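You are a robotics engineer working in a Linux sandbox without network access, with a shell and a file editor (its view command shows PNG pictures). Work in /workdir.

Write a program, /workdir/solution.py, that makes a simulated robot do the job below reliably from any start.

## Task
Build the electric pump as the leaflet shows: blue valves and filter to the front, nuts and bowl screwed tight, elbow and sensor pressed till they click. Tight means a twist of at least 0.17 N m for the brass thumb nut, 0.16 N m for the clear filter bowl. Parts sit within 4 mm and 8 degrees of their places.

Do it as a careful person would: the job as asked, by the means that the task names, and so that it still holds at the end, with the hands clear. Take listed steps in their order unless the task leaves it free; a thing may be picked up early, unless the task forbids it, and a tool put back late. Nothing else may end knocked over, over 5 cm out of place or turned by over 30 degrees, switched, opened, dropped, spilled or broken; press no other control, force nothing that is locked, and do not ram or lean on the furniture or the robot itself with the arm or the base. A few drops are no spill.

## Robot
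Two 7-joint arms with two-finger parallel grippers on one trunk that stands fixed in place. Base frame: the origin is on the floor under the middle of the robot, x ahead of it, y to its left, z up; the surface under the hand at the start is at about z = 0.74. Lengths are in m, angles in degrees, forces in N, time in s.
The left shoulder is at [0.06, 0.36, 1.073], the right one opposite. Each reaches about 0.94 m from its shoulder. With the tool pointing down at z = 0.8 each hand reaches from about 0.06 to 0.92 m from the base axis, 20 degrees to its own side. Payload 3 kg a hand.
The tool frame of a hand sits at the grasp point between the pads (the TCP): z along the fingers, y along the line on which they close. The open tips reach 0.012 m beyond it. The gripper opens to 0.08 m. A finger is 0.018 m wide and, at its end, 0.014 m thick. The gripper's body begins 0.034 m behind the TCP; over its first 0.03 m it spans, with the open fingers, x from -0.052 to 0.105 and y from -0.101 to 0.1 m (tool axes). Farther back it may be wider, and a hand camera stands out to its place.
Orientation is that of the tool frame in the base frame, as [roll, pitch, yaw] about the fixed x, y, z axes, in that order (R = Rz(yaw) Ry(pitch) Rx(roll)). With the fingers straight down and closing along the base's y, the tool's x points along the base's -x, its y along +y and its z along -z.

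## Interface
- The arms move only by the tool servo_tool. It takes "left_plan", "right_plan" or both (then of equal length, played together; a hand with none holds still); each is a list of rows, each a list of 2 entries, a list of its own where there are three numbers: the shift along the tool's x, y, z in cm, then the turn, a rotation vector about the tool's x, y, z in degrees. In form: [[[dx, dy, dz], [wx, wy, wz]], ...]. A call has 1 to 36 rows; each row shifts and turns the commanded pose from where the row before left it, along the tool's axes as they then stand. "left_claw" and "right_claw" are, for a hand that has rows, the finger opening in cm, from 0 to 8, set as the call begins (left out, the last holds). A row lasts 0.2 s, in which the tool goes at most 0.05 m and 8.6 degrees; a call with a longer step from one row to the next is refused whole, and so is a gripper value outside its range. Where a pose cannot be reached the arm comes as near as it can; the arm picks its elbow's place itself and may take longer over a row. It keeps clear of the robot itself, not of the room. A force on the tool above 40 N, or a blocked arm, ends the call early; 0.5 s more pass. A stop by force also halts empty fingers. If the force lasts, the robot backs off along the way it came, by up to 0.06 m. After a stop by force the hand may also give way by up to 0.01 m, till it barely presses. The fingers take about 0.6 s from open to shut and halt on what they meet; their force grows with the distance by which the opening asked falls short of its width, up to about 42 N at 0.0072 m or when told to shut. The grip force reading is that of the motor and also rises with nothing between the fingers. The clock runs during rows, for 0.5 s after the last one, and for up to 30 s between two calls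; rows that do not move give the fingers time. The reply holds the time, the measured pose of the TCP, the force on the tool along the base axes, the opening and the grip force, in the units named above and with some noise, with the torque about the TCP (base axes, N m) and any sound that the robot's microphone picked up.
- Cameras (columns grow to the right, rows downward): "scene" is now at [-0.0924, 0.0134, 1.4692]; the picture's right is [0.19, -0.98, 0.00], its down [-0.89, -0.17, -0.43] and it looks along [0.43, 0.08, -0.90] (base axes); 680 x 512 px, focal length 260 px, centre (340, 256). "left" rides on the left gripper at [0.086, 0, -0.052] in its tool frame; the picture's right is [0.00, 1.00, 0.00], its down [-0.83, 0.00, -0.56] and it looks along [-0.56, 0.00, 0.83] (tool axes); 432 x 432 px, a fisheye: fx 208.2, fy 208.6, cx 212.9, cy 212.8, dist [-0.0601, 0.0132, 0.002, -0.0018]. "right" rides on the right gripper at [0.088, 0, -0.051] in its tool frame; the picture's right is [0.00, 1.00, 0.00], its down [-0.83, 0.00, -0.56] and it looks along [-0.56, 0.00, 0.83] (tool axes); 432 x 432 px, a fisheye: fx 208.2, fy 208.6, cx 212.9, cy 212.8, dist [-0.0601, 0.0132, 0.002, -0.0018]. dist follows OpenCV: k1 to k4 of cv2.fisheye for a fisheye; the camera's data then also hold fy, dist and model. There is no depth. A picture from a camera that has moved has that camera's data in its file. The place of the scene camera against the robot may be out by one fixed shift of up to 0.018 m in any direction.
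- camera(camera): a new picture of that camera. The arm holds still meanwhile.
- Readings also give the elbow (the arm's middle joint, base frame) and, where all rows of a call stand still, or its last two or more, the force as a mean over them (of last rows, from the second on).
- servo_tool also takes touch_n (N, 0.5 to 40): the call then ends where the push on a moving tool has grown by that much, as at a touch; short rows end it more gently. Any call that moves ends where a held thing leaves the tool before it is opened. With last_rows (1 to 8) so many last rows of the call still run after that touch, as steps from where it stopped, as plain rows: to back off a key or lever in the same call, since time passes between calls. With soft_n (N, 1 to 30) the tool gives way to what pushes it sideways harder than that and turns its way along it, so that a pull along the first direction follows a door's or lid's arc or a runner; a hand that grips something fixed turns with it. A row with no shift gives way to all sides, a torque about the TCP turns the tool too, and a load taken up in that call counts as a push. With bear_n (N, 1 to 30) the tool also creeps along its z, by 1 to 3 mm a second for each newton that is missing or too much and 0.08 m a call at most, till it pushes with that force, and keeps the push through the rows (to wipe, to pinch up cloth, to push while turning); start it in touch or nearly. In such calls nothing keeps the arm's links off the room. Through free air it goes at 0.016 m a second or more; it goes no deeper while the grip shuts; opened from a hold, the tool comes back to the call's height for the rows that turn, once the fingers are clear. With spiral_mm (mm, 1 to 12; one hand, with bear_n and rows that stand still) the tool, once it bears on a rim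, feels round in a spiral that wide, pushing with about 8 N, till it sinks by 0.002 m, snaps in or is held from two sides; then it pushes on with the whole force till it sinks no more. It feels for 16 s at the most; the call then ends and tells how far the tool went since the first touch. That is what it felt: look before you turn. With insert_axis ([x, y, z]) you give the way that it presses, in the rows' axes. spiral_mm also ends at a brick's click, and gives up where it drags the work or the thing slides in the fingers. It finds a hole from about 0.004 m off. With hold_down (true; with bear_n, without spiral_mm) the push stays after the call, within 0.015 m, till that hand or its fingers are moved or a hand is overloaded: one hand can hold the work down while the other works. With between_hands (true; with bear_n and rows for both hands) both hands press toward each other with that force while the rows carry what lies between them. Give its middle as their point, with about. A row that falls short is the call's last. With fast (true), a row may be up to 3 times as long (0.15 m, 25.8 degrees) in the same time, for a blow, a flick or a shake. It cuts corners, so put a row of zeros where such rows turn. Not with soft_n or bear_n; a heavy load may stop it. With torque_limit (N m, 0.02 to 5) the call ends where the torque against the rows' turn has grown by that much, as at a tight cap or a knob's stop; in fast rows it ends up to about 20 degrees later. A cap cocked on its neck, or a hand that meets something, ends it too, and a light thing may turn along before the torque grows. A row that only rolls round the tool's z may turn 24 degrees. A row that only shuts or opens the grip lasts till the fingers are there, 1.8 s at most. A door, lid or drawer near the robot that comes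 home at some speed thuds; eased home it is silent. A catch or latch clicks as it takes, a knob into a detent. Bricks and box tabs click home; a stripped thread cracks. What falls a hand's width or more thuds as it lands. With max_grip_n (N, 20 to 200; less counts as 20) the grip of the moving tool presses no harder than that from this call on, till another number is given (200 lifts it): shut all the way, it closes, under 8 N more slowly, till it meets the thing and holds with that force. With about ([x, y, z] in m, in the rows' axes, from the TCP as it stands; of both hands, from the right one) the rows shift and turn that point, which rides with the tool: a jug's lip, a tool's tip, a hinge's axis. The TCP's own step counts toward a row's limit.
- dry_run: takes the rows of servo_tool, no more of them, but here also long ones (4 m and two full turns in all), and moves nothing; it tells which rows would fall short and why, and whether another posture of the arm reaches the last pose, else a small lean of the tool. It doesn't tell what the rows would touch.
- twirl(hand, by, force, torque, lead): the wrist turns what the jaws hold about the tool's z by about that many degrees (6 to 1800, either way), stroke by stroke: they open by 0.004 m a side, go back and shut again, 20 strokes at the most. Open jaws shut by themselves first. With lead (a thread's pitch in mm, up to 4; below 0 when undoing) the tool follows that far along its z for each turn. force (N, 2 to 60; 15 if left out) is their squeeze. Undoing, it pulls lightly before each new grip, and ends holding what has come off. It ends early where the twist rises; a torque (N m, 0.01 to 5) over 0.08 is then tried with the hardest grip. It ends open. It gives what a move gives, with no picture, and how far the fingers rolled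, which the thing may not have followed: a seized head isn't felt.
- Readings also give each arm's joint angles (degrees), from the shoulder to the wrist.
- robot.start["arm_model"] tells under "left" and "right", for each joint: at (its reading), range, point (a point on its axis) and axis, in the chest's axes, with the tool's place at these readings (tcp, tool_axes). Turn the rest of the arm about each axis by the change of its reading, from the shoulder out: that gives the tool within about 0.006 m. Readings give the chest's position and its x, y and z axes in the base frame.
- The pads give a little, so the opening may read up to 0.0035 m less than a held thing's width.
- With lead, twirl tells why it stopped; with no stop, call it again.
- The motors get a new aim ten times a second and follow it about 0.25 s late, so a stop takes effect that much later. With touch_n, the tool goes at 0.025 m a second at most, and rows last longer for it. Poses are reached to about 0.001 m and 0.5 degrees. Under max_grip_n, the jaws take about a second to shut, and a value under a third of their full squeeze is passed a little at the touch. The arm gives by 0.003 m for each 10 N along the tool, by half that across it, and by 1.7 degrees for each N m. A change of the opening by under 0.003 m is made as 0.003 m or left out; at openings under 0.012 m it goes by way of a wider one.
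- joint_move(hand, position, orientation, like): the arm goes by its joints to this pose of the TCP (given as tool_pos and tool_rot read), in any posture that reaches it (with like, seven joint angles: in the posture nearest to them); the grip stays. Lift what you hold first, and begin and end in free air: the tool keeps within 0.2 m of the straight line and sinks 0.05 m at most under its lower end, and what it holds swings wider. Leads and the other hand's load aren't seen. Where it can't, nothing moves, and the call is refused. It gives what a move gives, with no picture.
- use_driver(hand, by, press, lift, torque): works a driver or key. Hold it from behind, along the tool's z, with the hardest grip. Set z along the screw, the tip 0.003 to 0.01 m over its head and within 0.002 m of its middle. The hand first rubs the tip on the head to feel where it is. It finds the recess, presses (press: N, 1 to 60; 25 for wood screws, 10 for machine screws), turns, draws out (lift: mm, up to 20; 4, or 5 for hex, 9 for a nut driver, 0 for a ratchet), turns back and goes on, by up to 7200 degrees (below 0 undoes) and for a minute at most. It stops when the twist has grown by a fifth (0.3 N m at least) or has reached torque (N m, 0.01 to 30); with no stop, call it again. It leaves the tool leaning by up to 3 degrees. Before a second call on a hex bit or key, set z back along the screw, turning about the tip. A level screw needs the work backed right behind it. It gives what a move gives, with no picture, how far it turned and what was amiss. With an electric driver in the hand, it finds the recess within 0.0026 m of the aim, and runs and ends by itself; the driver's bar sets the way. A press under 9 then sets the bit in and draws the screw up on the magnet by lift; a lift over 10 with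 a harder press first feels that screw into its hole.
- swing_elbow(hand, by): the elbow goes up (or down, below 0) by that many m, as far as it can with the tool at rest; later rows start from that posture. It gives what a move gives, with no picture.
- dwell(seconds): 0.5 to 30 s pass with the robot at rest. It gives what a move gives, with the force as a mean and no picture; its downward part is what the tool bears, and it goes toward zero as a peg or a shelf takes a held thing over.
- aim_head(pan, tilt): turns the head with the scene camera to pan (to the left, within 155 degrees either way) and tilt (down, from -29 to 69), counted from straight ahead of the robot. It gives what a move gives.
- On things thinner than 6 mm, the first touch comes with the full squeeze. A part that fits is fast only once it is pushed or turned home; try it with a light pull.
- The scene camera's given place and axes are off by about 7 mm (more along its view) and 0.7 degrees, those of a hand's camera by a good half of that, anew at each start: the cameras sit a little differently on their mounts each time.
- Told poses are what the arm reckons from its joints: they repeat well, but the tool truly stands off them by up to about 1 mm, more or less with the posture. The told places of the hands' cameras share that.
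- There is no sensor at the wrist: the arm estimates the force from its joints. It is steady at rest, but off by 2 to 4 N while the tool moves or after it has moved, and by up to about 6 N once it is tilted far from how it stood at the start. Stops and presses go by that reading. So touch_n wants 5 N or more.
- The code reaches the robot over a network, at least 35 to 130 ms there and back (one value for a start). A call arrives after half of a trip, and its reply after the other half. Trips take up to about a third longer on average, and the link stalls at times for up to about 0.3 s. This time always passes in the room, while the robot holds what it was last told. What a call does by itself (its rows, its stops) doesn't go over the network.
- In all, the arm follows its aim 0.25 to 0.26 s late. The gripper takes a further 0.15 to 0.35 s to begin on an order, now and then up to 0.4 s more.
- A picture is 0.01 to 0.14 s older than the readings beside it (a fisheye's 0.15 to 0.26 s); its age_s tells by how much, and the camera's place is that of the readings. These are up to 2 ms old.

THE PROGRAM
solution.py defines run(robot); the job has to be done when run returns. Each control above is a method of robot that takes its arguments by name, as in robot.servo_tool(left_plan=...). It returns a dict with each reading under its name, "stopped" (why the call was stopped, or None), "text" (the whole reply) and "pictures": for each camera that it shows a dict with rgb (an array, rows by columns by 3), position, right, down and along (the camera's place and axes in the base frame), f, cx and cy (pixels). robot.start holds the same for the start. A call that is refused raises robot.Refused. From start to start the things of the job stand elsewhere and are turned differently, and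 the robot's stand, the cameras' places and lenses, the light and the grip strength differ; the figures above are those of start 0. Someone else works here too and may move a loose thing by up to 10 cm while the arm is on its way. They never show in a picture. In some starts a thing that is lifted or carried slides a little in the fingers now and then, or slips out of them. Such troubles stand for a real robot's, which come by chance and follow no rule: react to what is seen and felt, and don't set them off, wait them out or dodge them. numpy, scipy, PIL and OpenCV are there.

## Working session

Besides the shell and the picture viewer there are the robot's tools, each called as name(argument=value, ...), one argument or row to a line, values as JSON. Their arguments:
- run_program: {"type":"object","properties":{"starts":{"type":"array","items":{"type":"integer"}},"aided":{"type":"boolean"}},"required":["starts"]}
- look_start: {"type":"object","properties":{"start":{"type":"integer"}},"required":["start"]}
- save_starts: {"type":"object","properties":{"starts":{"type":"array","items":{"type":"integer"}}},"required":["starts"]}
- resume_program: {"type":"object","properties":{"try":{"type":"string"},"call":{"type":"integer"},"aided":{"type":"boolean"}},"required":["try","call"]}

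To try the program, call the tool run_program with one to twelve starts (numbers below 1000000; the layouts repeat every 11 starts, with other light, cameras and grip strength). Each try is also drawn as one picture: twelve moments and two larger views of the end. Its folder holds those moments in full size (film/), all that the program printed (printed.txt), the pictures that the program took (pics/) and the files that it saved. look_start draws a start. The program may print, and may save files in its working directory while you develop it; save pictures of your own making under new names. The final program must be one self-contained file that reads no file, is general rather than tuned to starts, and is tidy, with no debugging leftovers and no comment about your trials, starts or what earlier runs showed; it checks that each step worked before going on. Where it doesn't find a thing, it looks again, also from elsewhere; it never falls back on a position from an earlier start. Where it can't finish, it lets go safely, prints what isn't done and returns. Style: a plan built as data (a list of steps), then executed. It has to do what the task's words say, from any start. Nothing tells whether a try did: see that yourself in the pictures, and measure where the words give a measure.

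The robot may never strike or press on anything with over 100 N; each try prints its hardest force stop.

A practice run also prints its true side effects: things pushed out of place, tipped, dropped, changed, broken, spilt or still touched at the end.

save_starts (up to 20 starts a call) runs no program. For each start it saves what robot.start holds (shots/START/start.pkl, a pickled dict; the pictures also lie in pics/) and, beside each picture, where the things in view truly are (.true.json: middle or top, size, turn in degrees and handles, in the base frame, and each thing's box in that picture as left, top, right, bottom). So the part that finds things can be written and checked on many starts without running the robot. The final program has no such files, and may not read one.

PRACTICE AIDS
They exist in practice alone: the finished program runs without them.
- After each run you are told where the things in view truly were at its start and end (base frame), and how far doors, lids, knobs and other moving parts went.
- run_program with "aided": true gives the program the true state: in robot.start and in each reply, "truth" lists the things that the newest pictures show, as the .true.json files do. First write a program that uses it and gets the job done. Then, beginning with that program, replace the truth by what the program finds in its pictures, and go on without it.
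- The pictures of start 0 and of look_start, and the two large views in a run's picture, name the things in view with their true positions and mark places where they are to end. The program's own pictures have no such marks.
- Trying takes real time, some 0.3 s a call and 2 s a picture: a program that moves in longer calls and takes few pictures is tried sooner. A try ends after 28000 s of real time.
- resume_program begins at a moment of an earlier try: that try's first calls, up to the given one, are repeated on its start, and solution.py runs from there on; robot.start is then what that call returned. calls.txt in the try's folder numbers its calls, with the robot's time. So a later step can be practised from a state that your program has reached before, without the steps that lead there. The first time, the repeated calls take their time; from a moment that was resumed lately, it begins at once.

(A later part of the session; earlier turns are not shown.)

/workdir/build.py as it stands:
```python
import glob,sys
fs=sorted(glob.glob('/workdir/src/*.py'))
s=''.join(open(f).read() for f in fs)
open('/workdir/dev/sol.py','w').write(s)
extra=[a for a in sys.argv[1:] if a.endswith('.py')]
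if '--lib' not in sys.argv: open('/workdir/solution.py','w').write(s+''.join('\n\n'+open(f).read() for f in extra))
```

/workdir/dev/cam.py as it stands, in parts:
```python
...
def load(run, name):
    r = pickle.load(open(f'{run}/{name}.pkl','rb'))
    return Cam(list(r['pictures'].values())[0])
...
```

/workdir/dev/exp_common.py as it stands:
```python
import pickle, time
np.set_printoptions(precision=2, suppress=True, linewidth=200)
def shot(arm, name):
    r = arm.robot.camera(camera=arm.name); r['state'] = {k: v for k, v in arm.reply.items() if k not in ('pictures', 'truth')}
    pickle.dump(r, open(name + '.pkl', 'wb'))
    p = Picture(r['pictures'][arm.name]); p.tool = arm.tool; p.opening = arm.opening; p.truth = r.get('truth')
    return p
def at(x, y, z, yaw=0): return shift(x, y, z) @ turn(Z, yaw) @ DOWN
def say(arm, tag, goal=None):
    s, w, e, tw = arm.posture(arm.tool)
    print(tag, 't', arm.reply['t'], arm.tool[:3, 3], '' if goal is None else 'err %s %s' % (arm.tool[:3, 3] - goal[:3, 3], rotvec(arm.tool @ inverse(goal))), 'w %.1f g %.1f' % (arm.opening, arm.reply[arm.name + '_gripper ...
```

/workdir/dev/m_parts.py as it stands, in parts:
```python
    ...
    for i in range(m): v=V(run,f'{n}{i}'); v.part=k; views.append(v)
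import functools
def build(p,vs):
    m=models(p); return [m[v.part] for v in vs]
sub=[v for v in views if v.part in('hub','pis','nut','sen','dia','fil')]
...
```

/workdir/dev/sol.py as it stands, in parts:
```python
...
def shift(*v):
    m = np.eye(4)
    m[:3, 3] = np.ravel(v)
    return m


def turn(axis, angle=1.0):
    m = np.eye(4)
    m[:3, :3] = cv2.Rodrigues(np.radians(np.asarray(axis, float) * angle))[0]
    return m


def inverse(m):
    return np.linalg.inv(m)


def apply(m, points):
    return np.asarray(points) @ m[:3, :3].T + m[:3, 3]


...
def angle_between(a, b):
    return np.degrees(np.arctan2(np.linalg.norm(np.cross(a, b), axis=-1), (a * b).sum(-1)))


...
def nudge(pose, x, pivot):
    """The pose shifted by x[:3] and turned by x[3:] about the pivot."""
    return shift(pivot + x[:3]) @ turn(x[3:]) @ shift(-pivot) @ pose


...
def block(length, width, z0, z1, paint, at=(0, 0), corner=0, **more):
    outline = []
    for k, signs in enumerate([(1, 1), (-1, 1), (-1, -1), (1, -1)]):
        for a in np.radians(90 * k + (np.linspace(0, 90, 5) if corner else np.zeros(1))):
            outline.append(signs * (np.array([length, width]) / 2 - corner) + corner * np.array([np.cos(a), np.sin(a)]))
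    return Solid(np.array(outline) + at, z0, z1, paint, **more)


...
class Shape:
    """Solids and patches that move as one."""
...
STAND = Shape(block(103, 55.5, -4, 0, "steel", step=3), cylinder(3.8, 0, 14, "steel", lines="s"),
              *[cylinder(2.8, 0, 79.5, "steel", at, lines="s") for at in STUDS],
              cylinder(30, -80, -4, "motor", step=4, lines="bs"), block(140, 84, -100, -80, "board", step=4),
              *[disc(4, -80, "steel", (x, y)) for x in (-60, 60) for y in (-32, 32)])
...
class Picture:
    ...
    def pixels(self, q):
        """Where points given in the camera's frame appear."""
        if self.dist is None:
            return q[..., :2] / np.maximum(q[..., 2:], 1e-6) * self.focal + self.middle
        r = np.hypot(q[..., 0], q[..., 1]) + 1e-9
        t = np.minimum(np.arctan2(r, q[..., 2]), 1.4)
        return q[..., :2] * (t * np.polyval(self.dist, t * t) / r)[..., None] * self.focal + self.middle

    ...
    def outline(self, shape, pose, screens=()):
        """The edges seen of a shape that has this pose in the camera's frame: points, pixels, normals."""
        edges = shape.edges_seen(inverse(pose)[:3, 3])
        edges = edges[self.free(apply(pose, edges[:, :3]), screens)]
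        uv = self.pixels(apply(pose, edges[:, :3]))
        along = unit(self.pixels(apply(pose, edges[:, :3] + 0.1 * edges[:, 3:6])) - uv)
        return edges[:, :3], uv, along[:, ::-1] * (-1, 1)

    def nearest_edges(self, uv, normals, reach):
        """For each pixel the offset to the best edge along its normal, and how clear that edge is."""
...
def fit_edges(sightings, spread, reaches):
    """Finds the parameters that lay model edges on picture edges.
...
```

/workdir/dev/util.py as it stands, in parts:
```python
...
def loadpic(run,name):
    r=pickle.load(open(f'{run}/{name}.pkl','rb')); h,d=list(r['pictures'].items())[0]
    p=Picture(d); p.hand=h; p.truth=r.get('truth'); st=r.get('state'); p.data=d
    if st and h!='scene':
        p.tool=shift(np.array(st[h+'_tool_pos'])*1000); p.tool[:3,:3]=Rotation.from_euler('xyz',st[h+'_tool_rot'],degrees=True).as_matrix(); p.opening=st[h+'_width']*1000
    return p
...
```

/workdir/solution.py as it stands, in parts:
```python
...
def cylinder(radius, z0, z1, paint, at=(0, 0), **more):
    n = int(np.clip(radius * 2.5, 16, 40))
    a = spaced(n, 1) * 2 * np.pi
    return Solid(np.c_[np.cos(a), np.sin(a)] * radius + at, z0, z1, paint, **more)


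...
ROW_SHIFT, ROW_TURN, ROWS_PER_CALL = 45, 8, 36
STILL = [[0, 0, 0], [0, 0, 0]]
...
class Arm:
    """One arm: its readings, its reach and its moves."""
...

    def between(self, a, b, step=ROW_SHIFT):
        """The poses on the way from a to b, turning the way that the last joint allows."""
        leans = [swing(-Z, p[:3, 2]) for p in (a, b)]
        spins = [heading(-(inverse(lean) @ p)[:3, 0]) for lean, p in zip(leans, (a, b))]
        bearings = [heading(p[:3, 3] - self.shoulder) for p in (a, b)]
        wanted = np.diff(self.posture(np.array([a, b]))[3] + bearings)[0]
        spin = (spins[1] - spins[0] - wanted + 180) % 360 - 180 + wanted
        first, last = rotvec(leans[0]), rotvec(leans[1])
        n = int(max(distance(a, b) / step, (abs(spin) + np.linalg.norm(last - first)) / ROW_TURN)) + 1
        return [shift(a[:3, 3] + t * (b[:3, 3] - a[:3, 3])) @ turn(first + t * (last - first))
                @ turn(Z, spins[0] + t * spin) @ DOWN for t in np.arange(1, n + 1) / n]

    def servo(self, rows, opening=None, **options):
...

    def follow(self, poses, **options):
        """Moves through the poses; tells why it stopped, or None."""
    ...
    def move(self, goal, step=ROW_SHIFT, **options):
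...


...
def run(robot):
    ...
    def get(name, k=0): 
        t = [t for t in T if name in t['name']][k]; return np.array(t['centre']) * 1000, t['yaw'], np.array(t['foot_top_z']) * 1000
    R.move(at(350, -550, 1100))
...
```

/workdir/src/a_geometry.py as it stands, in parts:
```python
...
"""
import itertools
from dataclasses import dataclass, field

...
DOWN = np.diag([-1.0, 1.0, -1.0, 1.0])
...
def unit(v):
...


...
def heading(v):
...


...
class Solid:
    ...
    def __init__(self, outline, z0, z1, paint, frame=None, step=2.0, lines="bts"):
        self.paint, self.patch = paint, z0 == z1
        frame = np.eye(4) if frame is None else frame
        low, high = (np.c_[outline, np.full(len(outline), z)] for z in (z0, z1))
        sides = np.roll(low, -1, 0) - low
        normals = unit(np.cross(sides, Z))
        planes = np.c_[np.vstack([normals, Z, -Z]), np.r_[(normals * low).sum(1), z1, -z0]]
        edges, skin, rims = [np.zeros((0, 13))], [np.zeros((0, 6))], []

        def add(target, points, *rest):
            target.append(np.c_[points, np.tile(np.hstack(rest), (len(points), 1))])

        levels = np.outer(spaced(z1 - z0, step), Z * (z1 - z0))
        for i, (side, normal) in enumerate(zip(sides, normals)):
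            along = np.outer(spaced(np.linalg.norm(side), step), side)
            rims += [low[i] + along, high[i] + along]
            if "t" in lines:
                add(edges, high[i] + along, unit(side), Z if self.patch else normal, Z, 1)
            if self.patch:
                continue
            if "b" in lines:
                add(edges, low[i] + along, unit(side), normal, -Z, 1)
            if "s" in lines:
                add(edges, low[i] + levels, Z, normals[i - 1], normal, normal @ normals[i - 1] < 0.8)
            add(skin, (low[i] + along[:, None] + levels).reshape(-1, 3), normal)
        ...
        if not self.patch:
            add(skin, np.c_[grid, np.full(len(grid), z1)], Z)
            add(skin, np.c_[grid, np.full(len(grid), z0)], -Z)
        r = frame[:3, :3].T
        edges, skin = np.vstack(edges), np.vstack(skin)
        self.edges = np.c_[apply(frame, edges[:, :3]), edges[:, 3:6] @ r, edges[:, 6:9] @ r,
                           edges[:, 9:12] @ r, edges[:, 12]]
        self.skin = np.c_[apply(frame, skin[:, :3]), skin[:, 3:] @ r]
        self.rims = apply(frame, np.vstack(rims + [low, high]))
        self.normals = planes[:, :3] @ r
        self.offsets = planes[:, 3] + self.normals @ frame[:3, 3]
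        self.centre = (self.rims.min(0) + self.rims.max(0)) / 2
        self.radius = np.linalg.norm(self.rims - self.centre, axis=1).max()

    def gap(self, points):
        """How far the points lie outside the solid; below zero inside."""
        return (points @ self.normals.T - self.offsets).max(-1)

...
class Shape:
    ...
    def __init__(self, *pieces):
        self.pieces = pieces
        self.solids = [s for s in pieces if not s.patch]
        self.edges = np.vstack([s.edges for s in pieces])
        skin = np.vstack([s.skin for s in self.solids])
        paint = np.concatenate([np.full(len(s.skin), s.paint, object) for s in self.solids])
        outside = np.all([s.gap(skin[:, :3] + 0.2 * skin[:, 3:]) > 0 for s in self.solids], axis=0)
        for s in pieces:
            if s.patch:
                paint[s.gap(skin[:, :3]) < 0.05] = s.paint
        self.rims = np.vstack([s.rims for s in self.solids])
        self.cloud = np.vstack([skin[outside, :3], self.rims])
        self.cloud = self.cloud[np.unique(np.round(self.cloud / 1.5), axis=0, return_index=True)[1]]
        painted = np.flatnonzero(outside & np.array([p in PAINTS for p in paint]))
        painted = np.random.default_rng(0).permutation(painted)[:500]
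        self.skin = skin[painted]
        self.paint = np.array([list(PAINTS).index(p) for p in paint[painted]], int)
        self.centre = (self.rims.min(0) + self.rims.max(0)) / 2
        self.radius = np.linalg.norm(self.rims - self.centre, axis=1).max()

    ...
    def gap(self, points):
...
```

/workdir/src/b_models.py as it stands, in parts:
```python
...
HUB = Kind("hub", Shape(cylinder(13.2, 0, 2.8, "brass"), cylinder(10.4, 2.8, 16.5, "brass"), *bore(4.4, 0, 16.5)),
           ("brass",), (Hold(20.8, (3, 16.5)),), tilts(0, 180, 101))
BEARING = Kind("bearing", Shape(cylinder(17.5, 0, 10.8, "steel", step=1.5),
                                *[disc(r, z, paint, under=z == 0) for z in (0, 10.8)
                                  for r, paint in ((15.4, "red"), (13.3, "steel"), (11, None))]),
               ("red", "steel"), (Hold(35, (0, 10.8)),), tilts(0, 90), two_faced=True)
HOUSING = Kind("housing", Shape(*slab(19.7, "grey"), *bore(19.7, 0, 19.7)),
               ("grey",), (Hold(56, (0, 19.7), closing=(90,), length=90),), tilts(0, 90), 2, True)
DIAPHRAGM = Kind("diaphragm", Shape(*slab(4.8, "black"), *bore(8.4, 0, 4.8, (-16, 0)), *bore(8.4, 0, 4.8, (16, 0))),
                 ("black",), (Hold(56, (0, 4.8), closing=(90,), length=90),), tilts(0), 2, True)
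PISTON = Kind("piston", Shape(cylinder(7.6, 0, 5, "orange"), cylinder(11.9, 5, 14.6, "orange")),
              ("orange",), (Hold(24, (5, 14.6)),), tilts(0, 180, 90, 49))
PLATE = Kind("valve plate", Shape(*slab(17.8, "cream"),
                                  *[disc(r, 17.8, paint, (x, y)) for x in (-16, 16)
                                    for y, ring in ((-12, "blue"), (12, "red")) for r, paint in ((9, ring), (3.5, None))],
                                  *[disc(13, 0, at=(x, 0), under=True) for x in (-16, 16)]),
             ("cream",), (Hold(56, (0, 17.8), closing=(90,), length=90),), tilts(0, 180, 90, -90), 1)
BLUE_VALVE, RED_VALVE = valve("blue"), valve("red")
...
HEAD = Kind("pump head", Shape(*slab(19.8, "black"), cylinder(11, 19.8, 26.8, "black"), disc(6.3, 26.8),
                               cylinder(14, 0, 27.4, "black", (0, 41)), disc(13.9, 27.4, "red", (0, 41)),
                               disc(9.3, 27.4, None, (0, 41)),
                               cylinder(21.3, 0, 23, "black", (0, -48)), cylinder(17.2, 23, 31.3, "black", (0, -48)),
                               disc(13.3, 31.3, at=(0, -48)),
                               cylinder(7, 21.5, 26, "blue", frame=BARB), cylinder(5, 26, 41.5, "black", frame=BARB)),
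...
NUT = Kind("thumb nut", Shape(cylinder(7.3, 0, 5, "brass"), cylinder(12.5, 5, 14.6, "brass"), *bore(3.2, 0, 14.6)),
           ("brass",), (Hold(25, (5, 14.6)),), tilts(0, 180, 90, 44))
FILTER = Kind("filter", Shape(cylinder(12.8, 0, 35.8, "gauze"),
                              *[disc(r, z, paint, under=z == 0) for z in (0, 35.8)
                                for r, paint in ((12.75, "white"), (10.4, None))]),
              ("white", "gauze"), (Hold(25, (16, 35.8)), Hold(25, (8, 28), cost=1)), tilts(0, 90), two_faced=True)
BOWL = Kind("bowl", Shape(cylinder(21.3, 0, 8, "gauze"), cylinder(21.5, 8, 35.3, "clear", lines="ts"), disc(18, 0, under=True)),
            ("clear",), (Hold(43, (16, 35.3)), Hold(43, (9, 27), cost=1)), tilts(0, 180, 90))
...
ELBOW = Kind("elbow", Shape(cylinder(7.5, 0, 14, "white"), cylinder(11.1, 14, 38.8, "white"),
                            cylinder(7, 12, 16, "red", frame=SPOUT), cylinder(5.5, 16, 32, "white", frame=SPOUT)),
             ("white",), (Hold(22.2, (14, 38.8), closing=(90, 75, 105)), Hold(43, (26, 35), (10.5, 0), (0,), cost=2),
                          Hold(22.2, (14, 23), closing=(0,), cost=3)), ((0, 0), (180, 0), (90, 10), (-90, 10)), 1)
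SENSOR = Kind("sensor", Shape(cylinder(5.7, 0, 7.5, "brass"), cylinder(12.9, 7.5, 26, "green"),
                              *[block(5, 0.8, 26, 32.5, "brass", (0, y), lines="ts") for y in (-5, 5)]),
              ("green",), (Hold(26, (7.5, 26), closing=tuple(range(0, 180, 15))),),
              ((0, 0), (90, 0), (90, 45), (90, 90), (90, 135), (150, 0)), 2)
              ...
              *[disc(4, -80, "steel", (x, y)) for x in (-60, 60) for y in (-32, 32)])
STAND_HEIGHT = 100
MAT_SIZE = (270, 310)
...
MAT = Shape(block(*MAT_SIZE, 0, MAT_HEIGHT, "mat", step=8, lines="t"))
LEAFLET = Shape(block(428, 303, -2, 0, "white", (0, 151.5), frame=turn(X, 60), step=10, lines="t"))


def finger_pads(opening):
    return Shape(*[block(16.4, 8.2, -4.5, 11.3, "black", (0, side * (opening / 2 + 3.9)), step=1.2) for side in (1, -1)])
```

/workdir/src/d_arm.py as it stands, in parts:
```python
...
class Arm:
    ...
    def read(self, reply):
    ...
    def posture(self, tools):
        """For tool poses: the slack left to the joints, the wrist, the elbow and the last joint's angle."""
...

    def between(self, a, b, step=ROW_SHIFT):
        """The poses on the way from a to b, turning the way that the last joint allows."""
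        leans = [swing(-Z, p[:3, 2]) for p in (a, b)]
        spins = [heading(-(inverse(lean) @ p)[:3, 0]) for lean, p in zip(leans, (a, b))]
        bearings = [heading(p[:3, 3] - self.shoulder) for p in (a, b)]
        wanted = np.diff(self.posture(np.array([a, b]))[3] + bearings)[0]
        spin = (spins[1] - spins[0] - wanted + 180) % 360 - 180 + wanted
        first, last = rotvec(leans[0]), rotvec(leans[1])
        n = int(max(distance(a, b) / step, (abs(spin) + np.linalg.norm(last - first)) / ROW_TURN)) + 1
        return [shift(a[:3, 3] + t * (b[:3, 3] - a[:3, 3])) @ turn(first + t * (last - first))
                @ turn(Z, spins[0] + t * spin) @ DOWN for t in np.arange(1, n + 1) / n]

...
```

View /workdir/pics/a0.png

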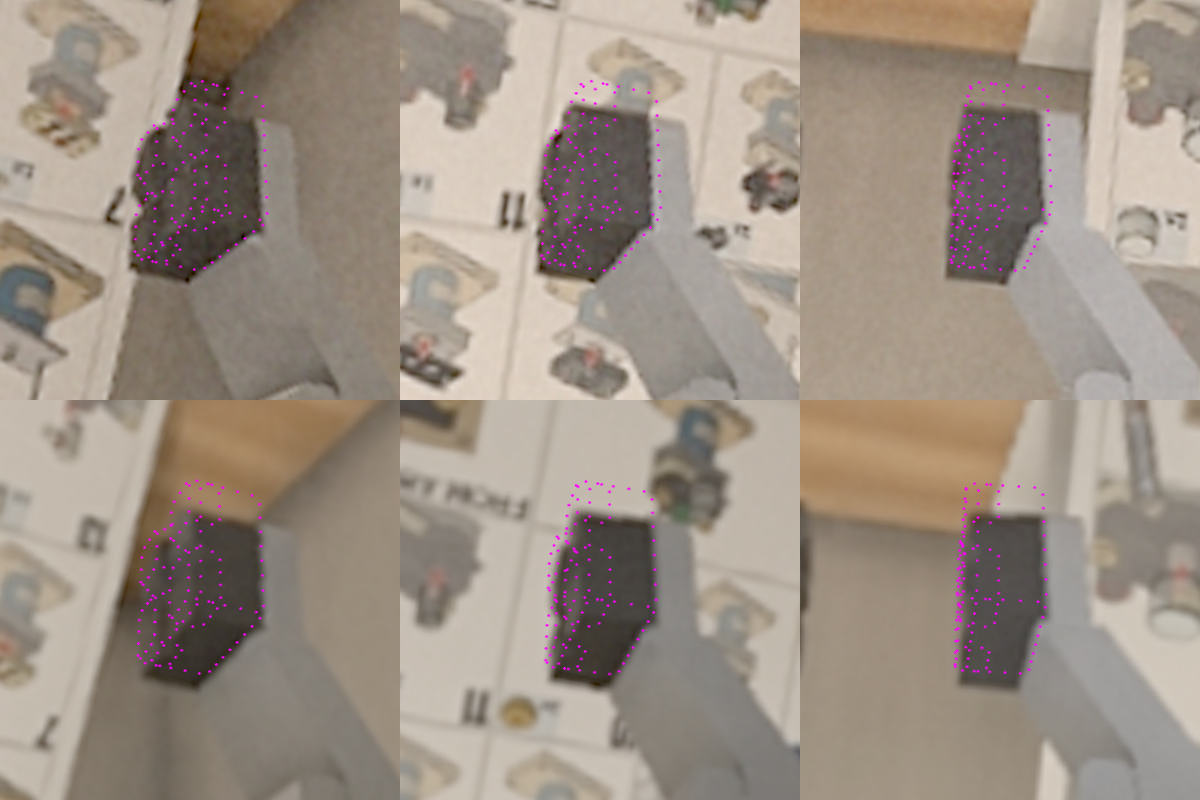

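```bash
cd /workdir/dev; ls ../runs/005_start4/*.pkl | xargs -n1 basename | tr '\n' ' '; cat > t_cal3.py <<'EOF'
from util import *
np.set_printoptions(precision=3,suppress=True,linewidth=200)
run='../runs/005_start4'
ps=[loadpic(run,'O%02d'%k) for k in range(23)]
mount=inverse(ps[0].tool)@ps[0].told; m=mount; P=shift(644,159,841.5)@turn(Z,-90)
print([ (round(angle_between(p.tool[:3,2],-Z)),round(p.tool[2,3]),round(p.opening)) for p in ps])
f0=ps[0].focal.copy(); 
for p in ps: p.screens=[(Shape(*[block(24,26,-40,13,None,(0,sg*(p.opening/2+11))) for sg in(1,-1)],block(66,200,-90,-33,None)),inverse(m))]
def sight(x):
    mm=nudge(m,x[:6],m[:3,3]); PP=nudge(P,x[6:12],P[:3,3]); S=np.diag([1+x[12]/100,1+x[12]/100,1,1])
    return [(p,STAND,S@inverse(p.told@inverse(mount)@mm)@PP,()) for p in ps]
for fs in (0,2):
    x,sh,db=fit_edges(sight,[5,5,5,.6,.6,.6,5,5,5,0,0,2,fs],(8,6,4,3,2,1.5,1.5))
    print(x,db,sh)
m=nudge(m,np.r_[fit_edges(sight,[5,5,5,.6,.6,.6,5,5,5,0,0,2,0],(8,6,4,3,2,1.5,1.5))[0][:6]],m[:3,3])
pickle.dump(m,open('mount4L.pk','wb'))
EOF
python3 t_cal3.py
```

```text
FL0.pkl FL2.pkl FL4.pkl FL6.pkl FL8.pkl FR0.pkl FR2.pkl FR4.pkl FR6.pkl FR8.pkl H0.pkl H1.pkl O00.pkl O01.pkl O02.pkl O03.pkl O04.pkl O05.pkl O06.pkl O07.pkl O08.pkl O09.pkl O10.pkl O11.pkl O12.pkl O13.pkl O14.pkl O15.pkl O16.pkl O17.pkl O18.pkl O19.pkl O20.pkl O21.pkl O22.pkl [(0, 946, 80), (0, 945, 80), (0, 945, 80), (0, 944, 80), (0, 945, 80), (0, 946, 80), (0, 945, 80), (0, 945, 80), (0, 945, 80), (0, 945, 80), (0, 945, 80), (0, 945, 80), (0, 945, 80), (25, 947, 80), (25, 946, 80), (25, 946, 80), (20, 974, 80), (20, 974, 80), (20, 974, 80), (0, 1025, 80), (0, 1025, 80), (0, 1025, 80), (25, 880, 80)]
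[-1.196 -0.779 -3.955 -0.258  0.198  0.163  0.099  0.215 -0.764  0.     0.    -0.041  0.   ] [0.123 0.127 0.173 0.025 0.035 0.059 0.031 0.032 0.154 0.    0.    0.071 0.   ] 0.7475979328155518
[-0.986 -0.772 -4.653 -0.257  0.268  0.164  0.103  0.219 -0.839  0.     0.    -0.048  0.424] [0.197 0.127 0.522 0.024 0.059 0.059 0.031 0.032 0.162 0.    0.    0.071 0.294] 0.7473525404930115
```

```bash
cd /workdir/dev; cat > t_pad.py <<'EOF'
from util import *
from scipy.optimize import least_squares
np.set_printoptions(precision=2,suppress=True,linewidth=200)
M=pickle.load(open('mounts.pk','rb')); sets=[]
for (s,h),m in M.items(): sets.append((shift(0,0,0.7*(h=='L'))@m,[loadpic(f'../runs/007_start{s}',f'{h}{k}') for k in range(3)]))
sets.append((pickle.load(open('mount4L.pk','rb')),[loadpic('../runs/005_start4',f'FL{k}') for k in (2,4,8)]))
q=np.array([-8.2,8.2,0,8,-6.5,8.7]); off=np.zeros((len(sets),3))
for it,reach in enumerate((3,2,1.5,1.5,1.5)):
    A=[];b=[];W=[]
    for i,(m,ps) in enumerate(sets):
        back=inverse(shift(off[i])@m)
        for p in ps:
            for sg in (1,-1):
                w=p.opening/2; sh=Shape(block(q[1]-q[0],q[3]-q[2],q[4],q[5],'black',((q[0]+q[1])/2,sg*(w+(q[2]+q[3])/2)),step=1.2))
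                pts,uv,n=p.outline(sh,back); o,wt=p.nearest_edges(uv,n,reach)
                J=np.array([((p.pixels(apply(back,pts+0.02*e))-uv)*n).sum(1)/0.02 for e in np.eye(3)]).T
                fx=(pts[:,0]-q[0])/(q[1]-q[0]); fy=(sg*pts[:,1]-w-q[2])/(q[3]-q[2]); fz=(pts[:,2]-q[4])/(q[5]-q[4])
                a=np.zeros((len(pts),6+3*len(sets))); a[:,:6]=np.c_[J[:,0]*(1-fx),J[:,0]*fx,sg*J[:,1]*(1-fy),sg*J[:,1]*fy,J[:,2]*(1-fz),J[:,2]*fz]; a[:,6+3*i:9+3*i]=-J
                A.append(a);b.append(o);W.append(wt/(1+(o/0.5)**2))
    A=np.vstack(A);b=np.concatenate(b);W=np.concatenate(W); pr=np.r_[[0.01]*6,[4]*(3*len(sets))]
    x=np.linalg.solve(A.T@(A*W[:,None])+np.diag(pr),A.T@(W*b)-pr*np.r_[np.zeros(6),off.ravel()]); q=q+x[:6]; off+=x[6:].reshape(-1,3); print(q,W.mean())
print(off)
EOF
python3 t_pad.py
```

```text
[-8.14  8.19 -0.04  8.25 -6.66  8.59] 0.30214711902288216
[-8.17  8.27 -0.05  8.27 -6.8   8.47] 0.3975973256970761
[-8.19  8.34 -0.05  8.22 -6.9   8.39] 0.4410616065401782
[-8.17  8.4  -0.05  8.15 -6.96  8.32] 0.4733251537074595
[-8.15  8.43 -0.04  8.11 -7.    8.28] 0.4958339125723078
[[-0.06  0.55 -0.28]
 [ 0.38 -0.64  0.01]
 [-0.75  0.09 -0.5 ]
 [ 0.2  -0.1   0.24]
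 [-0.06 -0.28  1.16]
 [ 0.28 -0.06 -0.56]
 [ 0.31 -0.43  0.04]
 [-0.57 -0.13  0.74]
 [ 0.26  0.53 -0.85]]
```

```bash
cd /workdir; python3 - <<'EOF'
s=open('src/b_models.py').read()
s=s.replace('block(16.4, 8.2, -4.5, 11.3, "black", (0, side * (opening / 2 + 3.9)), step=1.2)','block(16.6, 8.15, -7, 8.3, "black", (0, side * (opening / 2 + 4)), step=1.2)')
s=s.replace('STAND_HEIGHT = 100','STAND_HEIGHT = 101')
s=s.replace('''LEAFLET = Shape(block(428, 303, -2, 0, "white", (0, 151.5), frame=turn(X, 60), step=10, lines="t"))
''','')
open('src/b_models.py','w').write(s)
s=open('src/a_geometry.py').read()
s=s.replace('''        self.cloud = np.vstack([skin[outside, :3], self.rims])
        self.cloud = self.cloud[np.unique(np.round(self.cloud / 1.5), axis=0, return_index=True)[1]]
''','')
s=s.replace('''        self.rims = apply(frame, np.vstack(rims + [low, high]))
''','''        self.corners = apply(frame, np.vstack([low, high]))
''')
s=s.replace('''edges, skin, rims = [np.zeros((0, 13))], [np.zeros((0, 6))], []''','''edges, skin = [np.zeros((0, 13))], [np.zeros((0, 6))]''')
s=s.replace('''            rims += [low[i] + along, high[i] + along]
''','')
s=s.replace('self.rims = np.vstack([s.rims for s in self.solids])','self.corners = np.vstack([s.corners for s in self.solids])').replace('self.rims','self.corners')
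open('src/a_geometry.py','w').write(s)
EOF
cat > src/d_room.py <<'EOF'


# ---------------------------------------------------------------- room for the hands

def loft(step, *sections):
    """Points on the skin of a body that runs through rectangles (z, x0, x1, y0, y1)."""
    def through(a, b):
        return np.linspace(a, b, int(np.ceil((b - a) / step)) + 1)

    sections, points = np.array(sections, float), []
    levels = through(sections[0, 0], sections[-1, 0])
    for z in levels:
        x0, x1, y0, y1 = (np.interp(z, sections[:, 0], column) for column in sections.T[1:])
        points += [(x, y, z) for x in through(x0, x1) for y in through(y0, y1)
                   if z in levels[[0, -1]] or x in (x0, x1) or y in (y0, y1)]
    return np.array(points)


FINGER_TIP, PAD_MIDDLE, PAD_HALF, WIDEST = 12.2, 3, 8.5, 80
FINGER = loft(3, (-34, -11, 11, 6, 27), (-20, -10.5, 10.5, 5, 26), (-6, -9, 9, 0, 16), (FINGER_TIP, -9, 9, 0, 14))
PALM = np.vstack([loft(5, (-100, -32, 32, -104, 104), (-58, -32, 32, -104, 104), (-44, -27, 27, -102, 102),
                       (-34, -21, 21, -100, 100)),
                  loft(5, (-88, -55, -29, -17, 17), (-45, -55, -29, -17, 17)),
                  loft(5, (-100, 32, 110, -17, 17), (-88, 32, 110, -17, 17), (-66, 70, 110, -17, 17),
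                       (-48, 72, 108, -17, 17))])
BALL = unit(loft(0.4, (-1, -1, 1, -1, 1), (0, -1, 1, -1, 1)))


def fingers(opening):
    return np.vstack([(FINGER + (0, opening / 2, 0)) * (1, side, 1) for side in (1, -1)])


def hand(*openings):
    return np.vstack([PALM] + [fingers(min(opening, WIDEST)) for opening in openings])


def outposts(opening):
    """A few outer points of the hand, for a quick first test."""
    tips = [(x, side * (opening / 2 + y), z) for x in (-9, 9) for y in (0, 14) for z in (-6, FINGER_TIP) for side in (1, -1)]
    palm = [(x, y, z) for x, z in ((-21, -34), (21, -34), (-32, -58), (32, -58)) for y in range(-100, 101, 40)]
    return np.array(tips + palm + [(x, y, z) for x, z in ((-55, -45), (108, -48)) for y in (-17, 17)], float)


def leaflet(left, right):
    """A leaflet that leans back against the wall, as steps (x0, x1, y0, y1, height over the table)."""
    return [(left, right, 44 + 10 * k, 260, 18 * k + 12) for k in range(16)]


# What stands fast round the motor stand, in the pump's frame: leaflets, walls and the other kit.
FURNITURE = (leaflet(-500, -60) + leaflet(418, 700)
             + [(-620, 700, 232, 260, 2000), (-620, -595, -260, 260, 2000), (560, 700, -200, 260, 130)])


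class Terrain:
    """A height map of the bench.  What is clear of it stays clear on the way straight up."""

    CORNER, SIZE = np.array([-620, -260]), np.array([1320, 520])
    MARGINS = (1, 2, 3, 5, 8, 14)

    def __init__(self, pump, things):
        self.frame = shift(*-self.CORNER, pump[2, 3]) @ inverse(pump)
        table = pump[2, 3] - STAND_HEIGHT
        tops = [(table + h, np.array([(x0, y0), (x1, y0), (x1, y1), (x0, y1)]) - self.CORNER)
                for x0, x1, y0, y1, h in FURNITURE]
        for shape, pose in things:
            for solid in shape.solids:
                corners = apply(self.frame @ pose, solid.corners)
                tops.append((corners[:, 2].max(), corners[:, :2]))
        heights = np.full(self.SIZE[::-1], table, np.float32)
        for top, outline in sorted(tops, key=lambda t: t[0]):
            cv2.fillConvexPoly(heights, cv2.convexHull(np.rint(outline * 16).astype(np.int32)), float(top), shift=4)
        self.maps = {0: heights}
        for margin in range(1, self.MARGINS[-1] + 1):
            heights = cv2.dilate(heights, cv2.getStructuringElement(cv2.MORPH_CROSS if margin % 2 else cv2.MORPH_RECT, (3, 3)))
            if margin in self.MARGINS:
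                self.maps[margin] = heights

    def over(self, points, margin):
        """How high points in the map's frame are above all that lies within the margin of them."""
        cell = np.clip(points[..., :2] + 0.5, 0, self.SIZE - 1).astype(int)
        return points[..., 2] - self.maps[margin][cell[..., 1], cell[..., 0]]

    def room(self, points, pose=np.eye(4)):
        """The widest margin that all the points keep."""
        points = apply(self.frame @ pose, points)
        for margin in self.MARGINS[::-1]:
            points = points[self.over(points, margin) < margin]
            if not len(points):
                return margin
        return 0

    def may_fit(self, points, poses):
        poses = (self.frame @ poses).astype(np.float32)
        points = points.astype(np.float32) @ poses[:, :3, :3].transpose(0, 2, 1) + poses[:, None, :3, 3]
        return self.over(points, 1).min(1) >= 1
EOF
git mv 2>/dev/null; mv src/d_arm.py src/e_arm.py
cat > src/f_grasp.py <<'EOF'


# ---------------------------------------------------------------- choosing a grasp

@dataclass(frozen=True)
class Grips:
    """The ways to hold a kind of part: tool poses in the part's frame, widths and costs."""
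    poses: np.ndarray
    widths: np.ndarray
    costs: np.ndarray


@functools.cache
def grips_of(kind):
    poses, widths, costs = [], [], []
    for hold in kind.holds:
        low, high = hold.z
        line = np.linspace(low, high, 25)
        spots = np.array([(x, 0, z) for z in line for x in np.linspace(-0.5, 0.5, 31 if hold.length else 1) * hold.length])
        heights = np.linspace(low - 4, high + 4, min(11, int(high - low + 8) // 2 + 1))
        asides = (0, -10, 10, -20, 20) if hold.length > 50 else (0, -3, 3, -6, 6)
        closings = [c + half for c in hold.closing for half in (0, 180)] if hold.closing else [90]
        for closing in closings:
            frame = shift(*hold.at, 0) @ turn(Z, closing - 90)
            near = np.vstack([fingers(hold.width + 0.6), PALM[::5]])
            for height, aside, tilt in itertools.product(heights, asides, range(-180, 180, 10)):
                pad = shift(aside, 0, height) @ turn(Y, tilt) @ DOWN
                touched = spots[np.abs(apply(inverse(pad), spots)).max(1) < PAD_HALF]
                overlap = np.ptp(touched[:, 2]) if len(touched) else 0
                pose = frame @ pad @ shift(0, 0, -PAD_MIDDLE)
                if overlap >= min(4.5, high - low - 0.5) and not kind.shape.meets(apply(pose, near)):
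                    poses.append(pose)
                    widths.append(hold.width)
                    costs.append(hold.cost + 0.35 * max(0, min(high - low, 11) - overlap) + 2 * abs(aside) / asides[-1]
                                 + 0.05 * abs(height - (low + high) / 2) + 0.01 * abs(closing - closings[0]) % 1.8)
    return Grips(np.array(poses), np.array(widths), np.array(costs))


def likenesses(kind, pose):
    """The poses that look the same as this one."""
    if kind.turns:
        spins = np.arange(kind.turns) * 360 / kind.turns
    else:
        spins = heading(pose[2, :2]) + np.arange(0, 360, 15)
    same = [pose @ turn(Z, spin) for spin in spins]
    if kind.two_faced:
        same += [p @ shift(kind.shape.centre) @ turn(X, 180) @ shift(-kind.shape.centre) for p in same]
    return np.array(same)


class Station:
    """What it costs an arm to have a part in its fingers at one place, for every grip.

    A quick estimate is made for all grips at once; the room for the whole hand is only
    measured for those that come into question.
    """

    def __init__(self, arm, kind, poses, extra, terrain, lift, steepest, gap):
        self.arm, self.terrain, self.gap, self.grips = arm, terrain, gap, grips_of(kind)
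        self.poses, self.known = poses, {}
        self.costs = np.full((len(self.grips.costs), len(poses)), np.inf)
        downward = -(poses[:, 2, :3] @ self.grips.poses[:, :3, 2].T).T
        slant = np.abs(poses[:, 2, :3] @ self.grips.poses[:, :3, 1].T).T
        for width in np.unique(self.grips.widths):
            g, p = np.nonzero((downward >= np.cos(np.radians(steepest + 0.5))) & (slant < 0.25)
                              & (self.grips.widths == width)[:, None])
            tools = poses[p] @ self.grips.poses[g]
            keep = terrain.may_fit(outposts(width + gap), tools)
            g, p, tools = g[keep], p[keep], tools[keep]
            slack = np.minimum(arm.posture(tools)[0], arm.posture(shift(0, 0, lift) @ tools)[0])
            lean = np.degrees(np.arccos(np.minimum(downward[g, p], 1)))
            cost = extra[p] + lean / 30 + (lean / 35) ** 2 + 10 * slant[g, p] + 0.1 * np.maximum(0, 15 - slack)
            self.costs[g, p] = np.where(slack > 0, cost, np.inf)

    def best(self, grip):
        """The cost and the part's pose for the best use of a grip."""
        if grip not in self.known:
            best = np.inf, None
            width = self.grips.widths[grip]
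            points = hand(width, width + self.gap)
            for p in np.argsort(self.costs[grip]):
                if self.costs[grip, p] >= best[0]:
                    break
                tool = self.poses[p] @ self.grips.poses[grip]
                room = min(self.terrain.room(points, tool), self.terrain.room(PALM, tool) - 1)
                if room > 0 and self.terrain.room(self.arm.links(tool)) >= 8:
                    cost = self.costs[grip, p] + 2.5 / room + 4 / self.terrain.room(PALM, tool)
                    best = min(best, (cost, self.poses[p]), key=lambda b: b[0])
            self.known[grip] = best
        return self.known[grip]


@dataclass
class Transfer:
    """One arm takes a part that has the pose start and lets go of it at the pose end."""
    cost: float
    arm: Arm
    grip: np.ndarray
    width: float
    start: np.ndarray
    end: np.ndarray


def link(source, target):
    """The best transfer between two stations of one arm, or None."""
    grips, best = source.grips, None
    bounds = grips.costs + source.costs.min(1) + target.costs.min(1) + 1
    for grip in np.argsort(bounds):
        limit = best.cost if best else np.inf
        if bounds[grip] >= limit:
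            break
        taking, start = source.best(grip)
        if grips.costs[grip] + taking + target.costs[grip].min() < limit:
            leaving, end = target.best(grip)
            cost = grips.costs[grip] + taking + leaving
            if cost < limit:
                best = Transfer(cost, source.arm, grips.poses[grip], grips.widths[grip], start, end)
    return best
EOF
python3 - <<'EOF'
s=open('/workdir/src/a_geometry.py').read()
s=s.replace('import itertools\n','import functools\nimport itertools\n')
s=s.replace('''    def gap(self, points):
        return np.min([s.gap(points) for s in self.solids], axis=0)
''','''    def meets(self, points):
        points = points[((points > self.low) & (points < self.high)).all(1)]
        return len(points) > 0 and any(s.gap(points).min() < 0 for s in self.solids)
''')
s=s.replace('''        self.corners = np.vstack([s.corners for s in self.solids])
''','''        self.corners = np.vstack([s.corners for s in self.solids])
        self.low, self.high = self.corners.min(0), self.corners.max(0)
''')
i=s.rindex('self.centre = (self.corners.min(0) + self.corners.max(0)) / 2')
s=s[:i]+s[i:].replace('(self.corners.min(0) + self.corners.max(0)) / 2','(self.low + self.high) / 2')
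open('/workdir/src/a_geometry.py','w').write(s)
s=open('/workdir/src/e_arm.py').read()
s=s.replace('''    def between(self''','''    def links(self, tool):
        """Points on the underside of the wrist and the forearm."""
        _, wrist, elbow, _ = self.posture(tool)
        spine = np.vstack([apply(tool, np.outer((-140, -175, -210), Z)), np.linspace(wrist, elbow, 10)])
        return (spine[:, None] + 62 * BALL).reshape(-1, 3)

    def between(self''')
open('/workdir/src/e_arm.py','w').write(s)
EOF
python3 build.py --lib; cd dev; python3 -c "
from util import *
import time
print(len(PALM),len(FINGER),len(BALL))
for k in (HUB,BEARING,HOUSING,DIAPHRAGM,PISTON,PLATE,BLUE_VALVE,HEAD,NUT,FILTER,BOWL,ELBOW,SENSOR):
    t=time.time(); g=grips_of(k); print(k.name,len(g.costs),round(time.time()-t,2))
"
```

```text
3326 508 112
hub 421 0.49
bearing 1552 0.38
housing 2296 1.23
diaphragm 1720 0.8
piston 1340 0.33
valve plate 2360 1.22
blue valve 147 0.39
pump head 2003 3.03
thumb nut 1340 0.32
filter 3394 0.82
bowl 3371 0.84
elbow 13046 4.83
sensor 42336 7.05
```

```bash
cd /workdir; sed -i 's/closing=tuple(range(0, 180, 15))/closing=tuple(range(0, 180, 30))/' src/b_models.py; python3 - <<'EOF'
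s=open('/workdir/src/e_arm.py').read()
s+='''
    def route(self, goal, terrain, points):
        """A way up, across and down to the goal that keeps the points (tool frame) clear; None if there is none."""
        def raised(pose, level):
            return shift(0, 0, max(0, level - pose[2, 3])) @ pose

        def clear(a, b):
            return all(terrain.room(points, p) >= 14 and terrain.room(self.links(p)) >= 8
                       for p in [a] + self.between(a, b, 15, 4))

        start = self.tool
        floor = min(0, self.posture(start)[0], self.posture(goal)[0]) - 2
        toward = unit((start + goal)[:3, 3] / 2 * (1, 1, 0) - self.shoulder * (1, 1, 0))
        for detour in (False, True):
            for level in min(start[2, 3], goal[2, 3]) + np.arange(0, 360, 20):
                stops = [raised(start, level), raised(goal, level)]
                if detour:
                    middle = self.between(*stops, 15)
                    spin = turn(Z, heading(-middle[len(middle) // 2][:3, 0]))
                    stops.insert(1, shift(*(self.shoulder + 560 * toward)[:2], max(level, 950)) @ spin @ DOWN)
                legs = [self.between(start, stops[0], 25), *(self.between(a, b) for a, b in zip(stops, stops[1:])),
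                        self.between(stops[-1], goal, 25)]
                if (self.posture(np.vstack(legs))[0].min() > floor
                        and all(clear(a, b) for a, b in zip(stops, stops[1:]))):
                    return [pose for leg in legs for pose in leg + leg[-1:] * (len(leg) > 1)]
        return None
'''
s=s.replace('def between(self, a, b, step=ROW_SHIFT):','def between(self, a, b, step=ROW_SHIFT, swerve=ROW_TURN):').replace('np.linalg.norm(last - first)) / ROW_TURN)','np.linalg.norm(last - first)) / swerve)')
open('/workdir/src/e_arm.py','w').write(s)
EOF
cat > dev/exp3.py <<'EOF'
KINDS = {'hub': HUB, 'bearing': BEARING, 'housing': HOUSING, 'diaphragm': DIAPHRAGM, 'piston': PISTON, 'plate': PLATE, 'blue': BLUE_VALVE, 'red': RED_VALVE,
         'head': HEAD, 'nut': NUT, 'gauze': FILTER, 'bowl': BOWL, 'elbow': ELBOW, 'sensor': SENSOR}
def kind_of(t):
    return next((k for n, k in KINDS.items() if n in t['name'].split()), None)
def pose_of(t):
    k = kind_of(t); return shift(np.array(t['centre']) * 1000) @ turn(Z, t['yaw']) @ shift(-k.shape.centre)
JOBS = [('hub', HUB, (0, 0, 0), 15, 11), ('bea', BEARING, (0, 0, 2.8), 14, 11), ('hou', HOUSING, (0, 0, 0), 80, 16), ('dia', DIAPHRAGM, (0, 0, 19.8), 60, 4),
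        ('pi0', PISTON, (-16, 0, 19.8), 5, 0), ('pi1', PISTON, (16, 0, 19.8), 5, 0), ('pla', PLATE, (0, 0, 24.8), 56, 0),
        ('va0', BLUE_VALVE, (-16, -12, 36.4), 7, 0), ('va1', BLUE_VALVE, (16, -12, 36.4), 7, 0), ('va2', RED_VALVE, (-16, 12, 36.4), 7, 0), ('va3', RED_VALVE, (16, 12, 36.4), 7, 0),
        ('hea', HEAD, (0, 0, 42.8), 38, 0), ('nu0', NUT, (-42, 0, 78), 3, 0), ('nu1', NUT, (42, 0, 78), 3, 0), ('fil', FILTER, (0, -48, 55), 20, 0),
        ('bow', BOWL, (0, -48, 68), 25, 0), ('elb', ELBOW, (0, 41, 56.5), 15, 0), ('sen', SENSOR, (0, 0, 62), 8, 0)]
def run(robot):
    L, R = Arm(robot, 'left'), Arm(robot, 'right')
    T = [t for t in robot.start['truth'] if kind_of(t)]
    d = next(t for t in T if 'diaph' in t['name'])['centre']
    PUMP = shift(*{601: (494.1, 160), 759: (644.1, 159.2), 709: (594.1, 160), 624: (494, 160)}[round(d[0] * 1000)], 841) @ turn(Z, -90)
    R.move(at(300, -480, 1150))
    L.move(at(PUMP[0, 3] - 30, -190, 1000, -20)); pic = shot(L, 'mat')
    for t in pic.truth:
        if kind_of(t) and not any(np.linalg.norm(np.subtract(t['centre'], u['centre'])) < 0.005 for u in T): T.append(t); print(t)
    loose = [(kind_of(t), pose_of(t), t) for t in T]; built = []
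    cups = [(Shape(cylinder(r, 748, 748 + h, None)), shift(*p[:2, 3], 0)) for k, p, t in loose for kk, r, h in ((BLUE_VALVE, 7, 8), (RED_VALVE, 7, 8), (ELBOW, 11.5, 15), (SENSOR, 9, 8)) if k is kk and p[2, 3] > 748.5]
    dp = next(p for k, p, t in loose if k is DIAPHRAGM)
    fixed = [(STAND, PUMP), (MAT, shift(0, 0, 740 - dp[2, 3]) @ dp @ shift(55, -110, 0) @ turn(Z, 90))] + cups
    def terrain(*skip): return Terrain(PUMP, fixed + [(k.shape, p) for k, p, t in loose + built if not any(p is s for s in skip)])
    def travel(arm, goal, ter, pts, **kw):
        way = arm.route(goal, ter, pts)
        if way is None: print('NO ROUTE'); raise SystemExit
        stop = arm.follow(way, **kw)
        if stop: print('TRAVEL STOP', stop)
    for tag, kind, seat, entry, short in JOBS:
        goal = PUMP @ shift(seat); best = None; t0 = time.process_time()
        for n, (k, p, t) in enumerate(loose):
            if k is not kind or t['tilt'] > 5: continue
            ter = terrain(p); same = likenesses(kind, goal); drops = np.linspace(0, short, 5 if short else 1)
            ends = np.vstack([shift(0, 0, s) @ same for s in drops])
            src = likenesses(kind, p)
            tr = link(Station(L, kind, src, np.zeros(len(src)), ter, 40, 60, 6), Station(L, kind, ends, np.repeat(drops * 0.25, len(same)), ter, entry + 8, 0 if kind in (NUT, BOWL) else 60, 4))
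            if tr and (best is None or tr.cost < best[0].cost): best = tr, n
        if not best: print(tag, 'NO PLAN'); continue
        tr, n = best; ter = terrain(loose[n][1]); full = terrain(); k, p, t = loose.pop(n)
        a, b = tr.start @ tr.grip, tr.end @ tr.grip
        drop = apply(tr.end, kind.shape.centre)[2] - apply(goal, kind.shape.centre)[2]
        print('==', tag, 'cost %.1f' % tr.cost, 'lean %.0f %.0f' % (angle_between(a[:3, 2], -Z), angle_between(b[:3, 2], -Z)), 'grip', tr.grip[:3, 3], 'drop %.1f' % drop, 'cpu %.1f' % (time.process_time() - t0))
        op = min(80, next((tr.width + g for g in (16, 10) if ter.room(fingers(tr.width + g), a) >= 1), tr.width + 6))
        travel(L, shift(0, 0, 50) @ a, full, hand(op, L.opening), opening=op); shot(L, tag + '_pre')
        L.move(shift(0, 0, 20) @ a, 15); L.move(a, 3, touch_n=8); say(L, ' down', a)
        L.servo([STILL], opening=0); say(L, ' shut'); held = inverse(L.tool) @ tr.start
        L.move(shift(0, 0, 25) @ a, 6); say(L, ' lifted'); shot(L, tag + '_held')
        pts = np.vstack([hand(tr.width), apply(inverse(tr.grip), kind.shape.skin[:, :3])])
        travel(L, shift(0, 0, entry - drop + 8) @ b, ter, pts); shot(L, tag + '_over'); say(L, ' over', b)
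        low = shift(0, 0, -(8 if kind in (NUT, BOWL, FILTER) else 2) if drop < 0.1 else 0) @ b
        if L.move(low, 2, touch_n=6):
            say(L, ' touch', b)
            if L.tool[2, 3] - b[2, 3] > 1.5 and kind not in (ELBOW, SENSOR):
                shot(L, tag + '_rim')
                r = L.servo([STILL] * 2, bear_n=10, spiral_mm=4, insert_axis=(-L.tool[2, :3]).tolist()); say(L, ' spiral', b); print('    ', [l for l in r['text'].split('\n') if not l.startswith(('left_', 'right_', 'chest', 'head', 't:', 'truth', 'left joints'))])
                L.move(shift(0, 0, low[2, 3] - L.tool[2, 3]) @ L.tool, 2, touch_n=6)
        say(L, ' placed', b)
        def told(r): print('    ', [l[:300] for l in r['text'].split('\n') if not l.startswith(('left_', 'right_', 'chest', 'head', 't:', 'truth'))], r['left_wrist_torque'], r['left_joint angles'][6])
        if kind in (ELBOW, SENSOR):
            for f in (12, 20, 28):
                r = L.servo([STILL] * 8, bear_n=f, insert_axis=(-L.tool[2, :3]).tolist()); say(L, ' press %d' % f, b); told(r)
        shot(L, tag + '_in')
        if kind in (NUT, BOWL):
            for i in range(5):
                r = L.read(robot.twirl(hand='left', by=1800, lead=1 if kind is NUT else 2, torque=0.22)); say(L, ' twirl', b); told(r)
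                pic = shot(L, tag + '_tw%d' % i)
                print('    ', [(u['name'], apply(inverse(PUMP), np.array(u['centre']) * 1000), u['yaw'], u['tilt']) for u in pic.truth if kind_of(u) is kind and u['centre'][2] > 0.84])
                if 'twist' in r['text'] or 'tight' in r['text']: break
        L.servo([STILL], opening=tr.width + 5)
        L.move(shift(0, 0, 20) @ L.tool, 8); L.move(shift(0, 0, 45) @ L.tool, 25); pic = shot(L, tag + '_after')
        final = goal
        for u in pic.truth:
            if kind_of(u) is kind and np.linalg.norm(np.array(u['centre']) * 1000 - apply(goal, kind.shape.centre)) < 60:
                print('   truth', u['name'], apply(inverse(PUMP), np.array(u['centre']) * 1000), u['yaw'], u['tilt'], np.array(u['foot_top_z']) * 1000 - 841)
        built.append((kind, shift(0, 0, -15.4) @ goal if kind is NUT else goal, t))
    L.move(shift(0, 0, 1010 - L.tool[2, 3]) @ L.tool)
    for i, yaw in enumerate((0, -70, -140, 60)):
        L.move(at(*PUMP[:2, 3], 1010, yaw), opening=80); shot(L, 'end%d' % i)
EOF
python3 build.py dev/exp_common.py dev/exp3.py
cat > dev/mock.py <<'EOF'
"""kinematic stand-in for the robot, to shake out code paths"""
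import sys, json, pickle, numpy as np, runpy, os
from scipy.spatial.transform import Rotation as Rot
class Mock:
    class Refused(Exception): pass
    def __init__(s, k):
        s.start = pickle.load(open(f'/workdir/shots/{k}/start.pkl', 'rb')); s.state = {a: b for a, b in s.start.items() if a not in ('pictures',)}
        s.truth = []
        for c in ('scene', 'left', 'right'):
            for t in json.load(open(f'/workdir/shots/{k}/pics/000_{c}.true.json'))['things']:
                if not any(t['centre'] == u['centre'] for u in s.truth): s.truth.append(t)
        s.start['truth'] = s.truth; s.rows = 0; s.calls = 0
    def servo_tool(s, **a):
        s.calls += 1
        for h in ('left', 'right'):
            if h + '_plan' not in a: continue
            p = np.array(s.state[h + '_tool_pos']); R = Rot.from_euler('xyz', s.state[h + '_tool_rot'], degrees=True)
            assert 1 <= len(a[h + '_plan']) <= 36
            for d, w in a[h + '_plan']:
                if np.linalg.norm(d) > 5 or (np.linalg.norm(w) > 8.6 and not (np.linalg.norm(w[:2]) < 1e-6 and abs(w[2]) <= 24)): raise s.Refused(f'{d} {w}')
                p = p + R.apply(np.array(d) / 100); R = R * Rot.from_rotvec(w, degrees=True); s.rows += 1
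            s.state[h + '_tool_pos'] = p.tolist(); s.state[h + '_tool_rot'] = R.as_euler('xyz', degrees=True).tolist()
            if h + '_claw' in a: s.state[h + '_width'] = a[h + '_claw'] / 100
        s.state['t'] = round(s.rows * .2 + s.calls * .7, 1)
        return dict(s.state, text='')
    def camera(s, camera): return dict(pictures={camera: s.start['pictures'][camera]}, truth=s.truth)
    def twirl(s, **a): return dict(s.state, text='tight')
    def dwell(s, **a): return dict(s.state, text='')
if __name__ == '__main__':
    os.makedirs('/tmp/mock', exist_ok=True); os.chdir('/tmp/mock')
    runpy.run_path('/workdir/solution.py')['run'](Mock(int(sys.argv[1])))
EOF
python3 dev/mock.py 7 2>&1 | grep -v -e truth -e '^ ' | head -40;  python3 dev/mock.py 4 2>&1 | grep -v -e truth -e '^ ' | head -40
```

```text
hub NO PLAN
== bea cost 13.8 lean 40 40 grip [ 4.93  0.   17.1 ] drop 0.0 cpu 3.0
NO ROUTE
hub NO PLAN
== bea cost 14.3 lean 40 40 grip [ 4.93  0.   17.1 ] drop 0.0 cpu 2.8
== hou cost 9.0 lean 0 0 grip [ 0.    0.   23.93] drop 16.0 cpu 3.5
== dia cost 7.0 lean 10 10 grip [ 9.48  0.   11.75] drop 4.0 cpu 1.4
NO ROUTE
```

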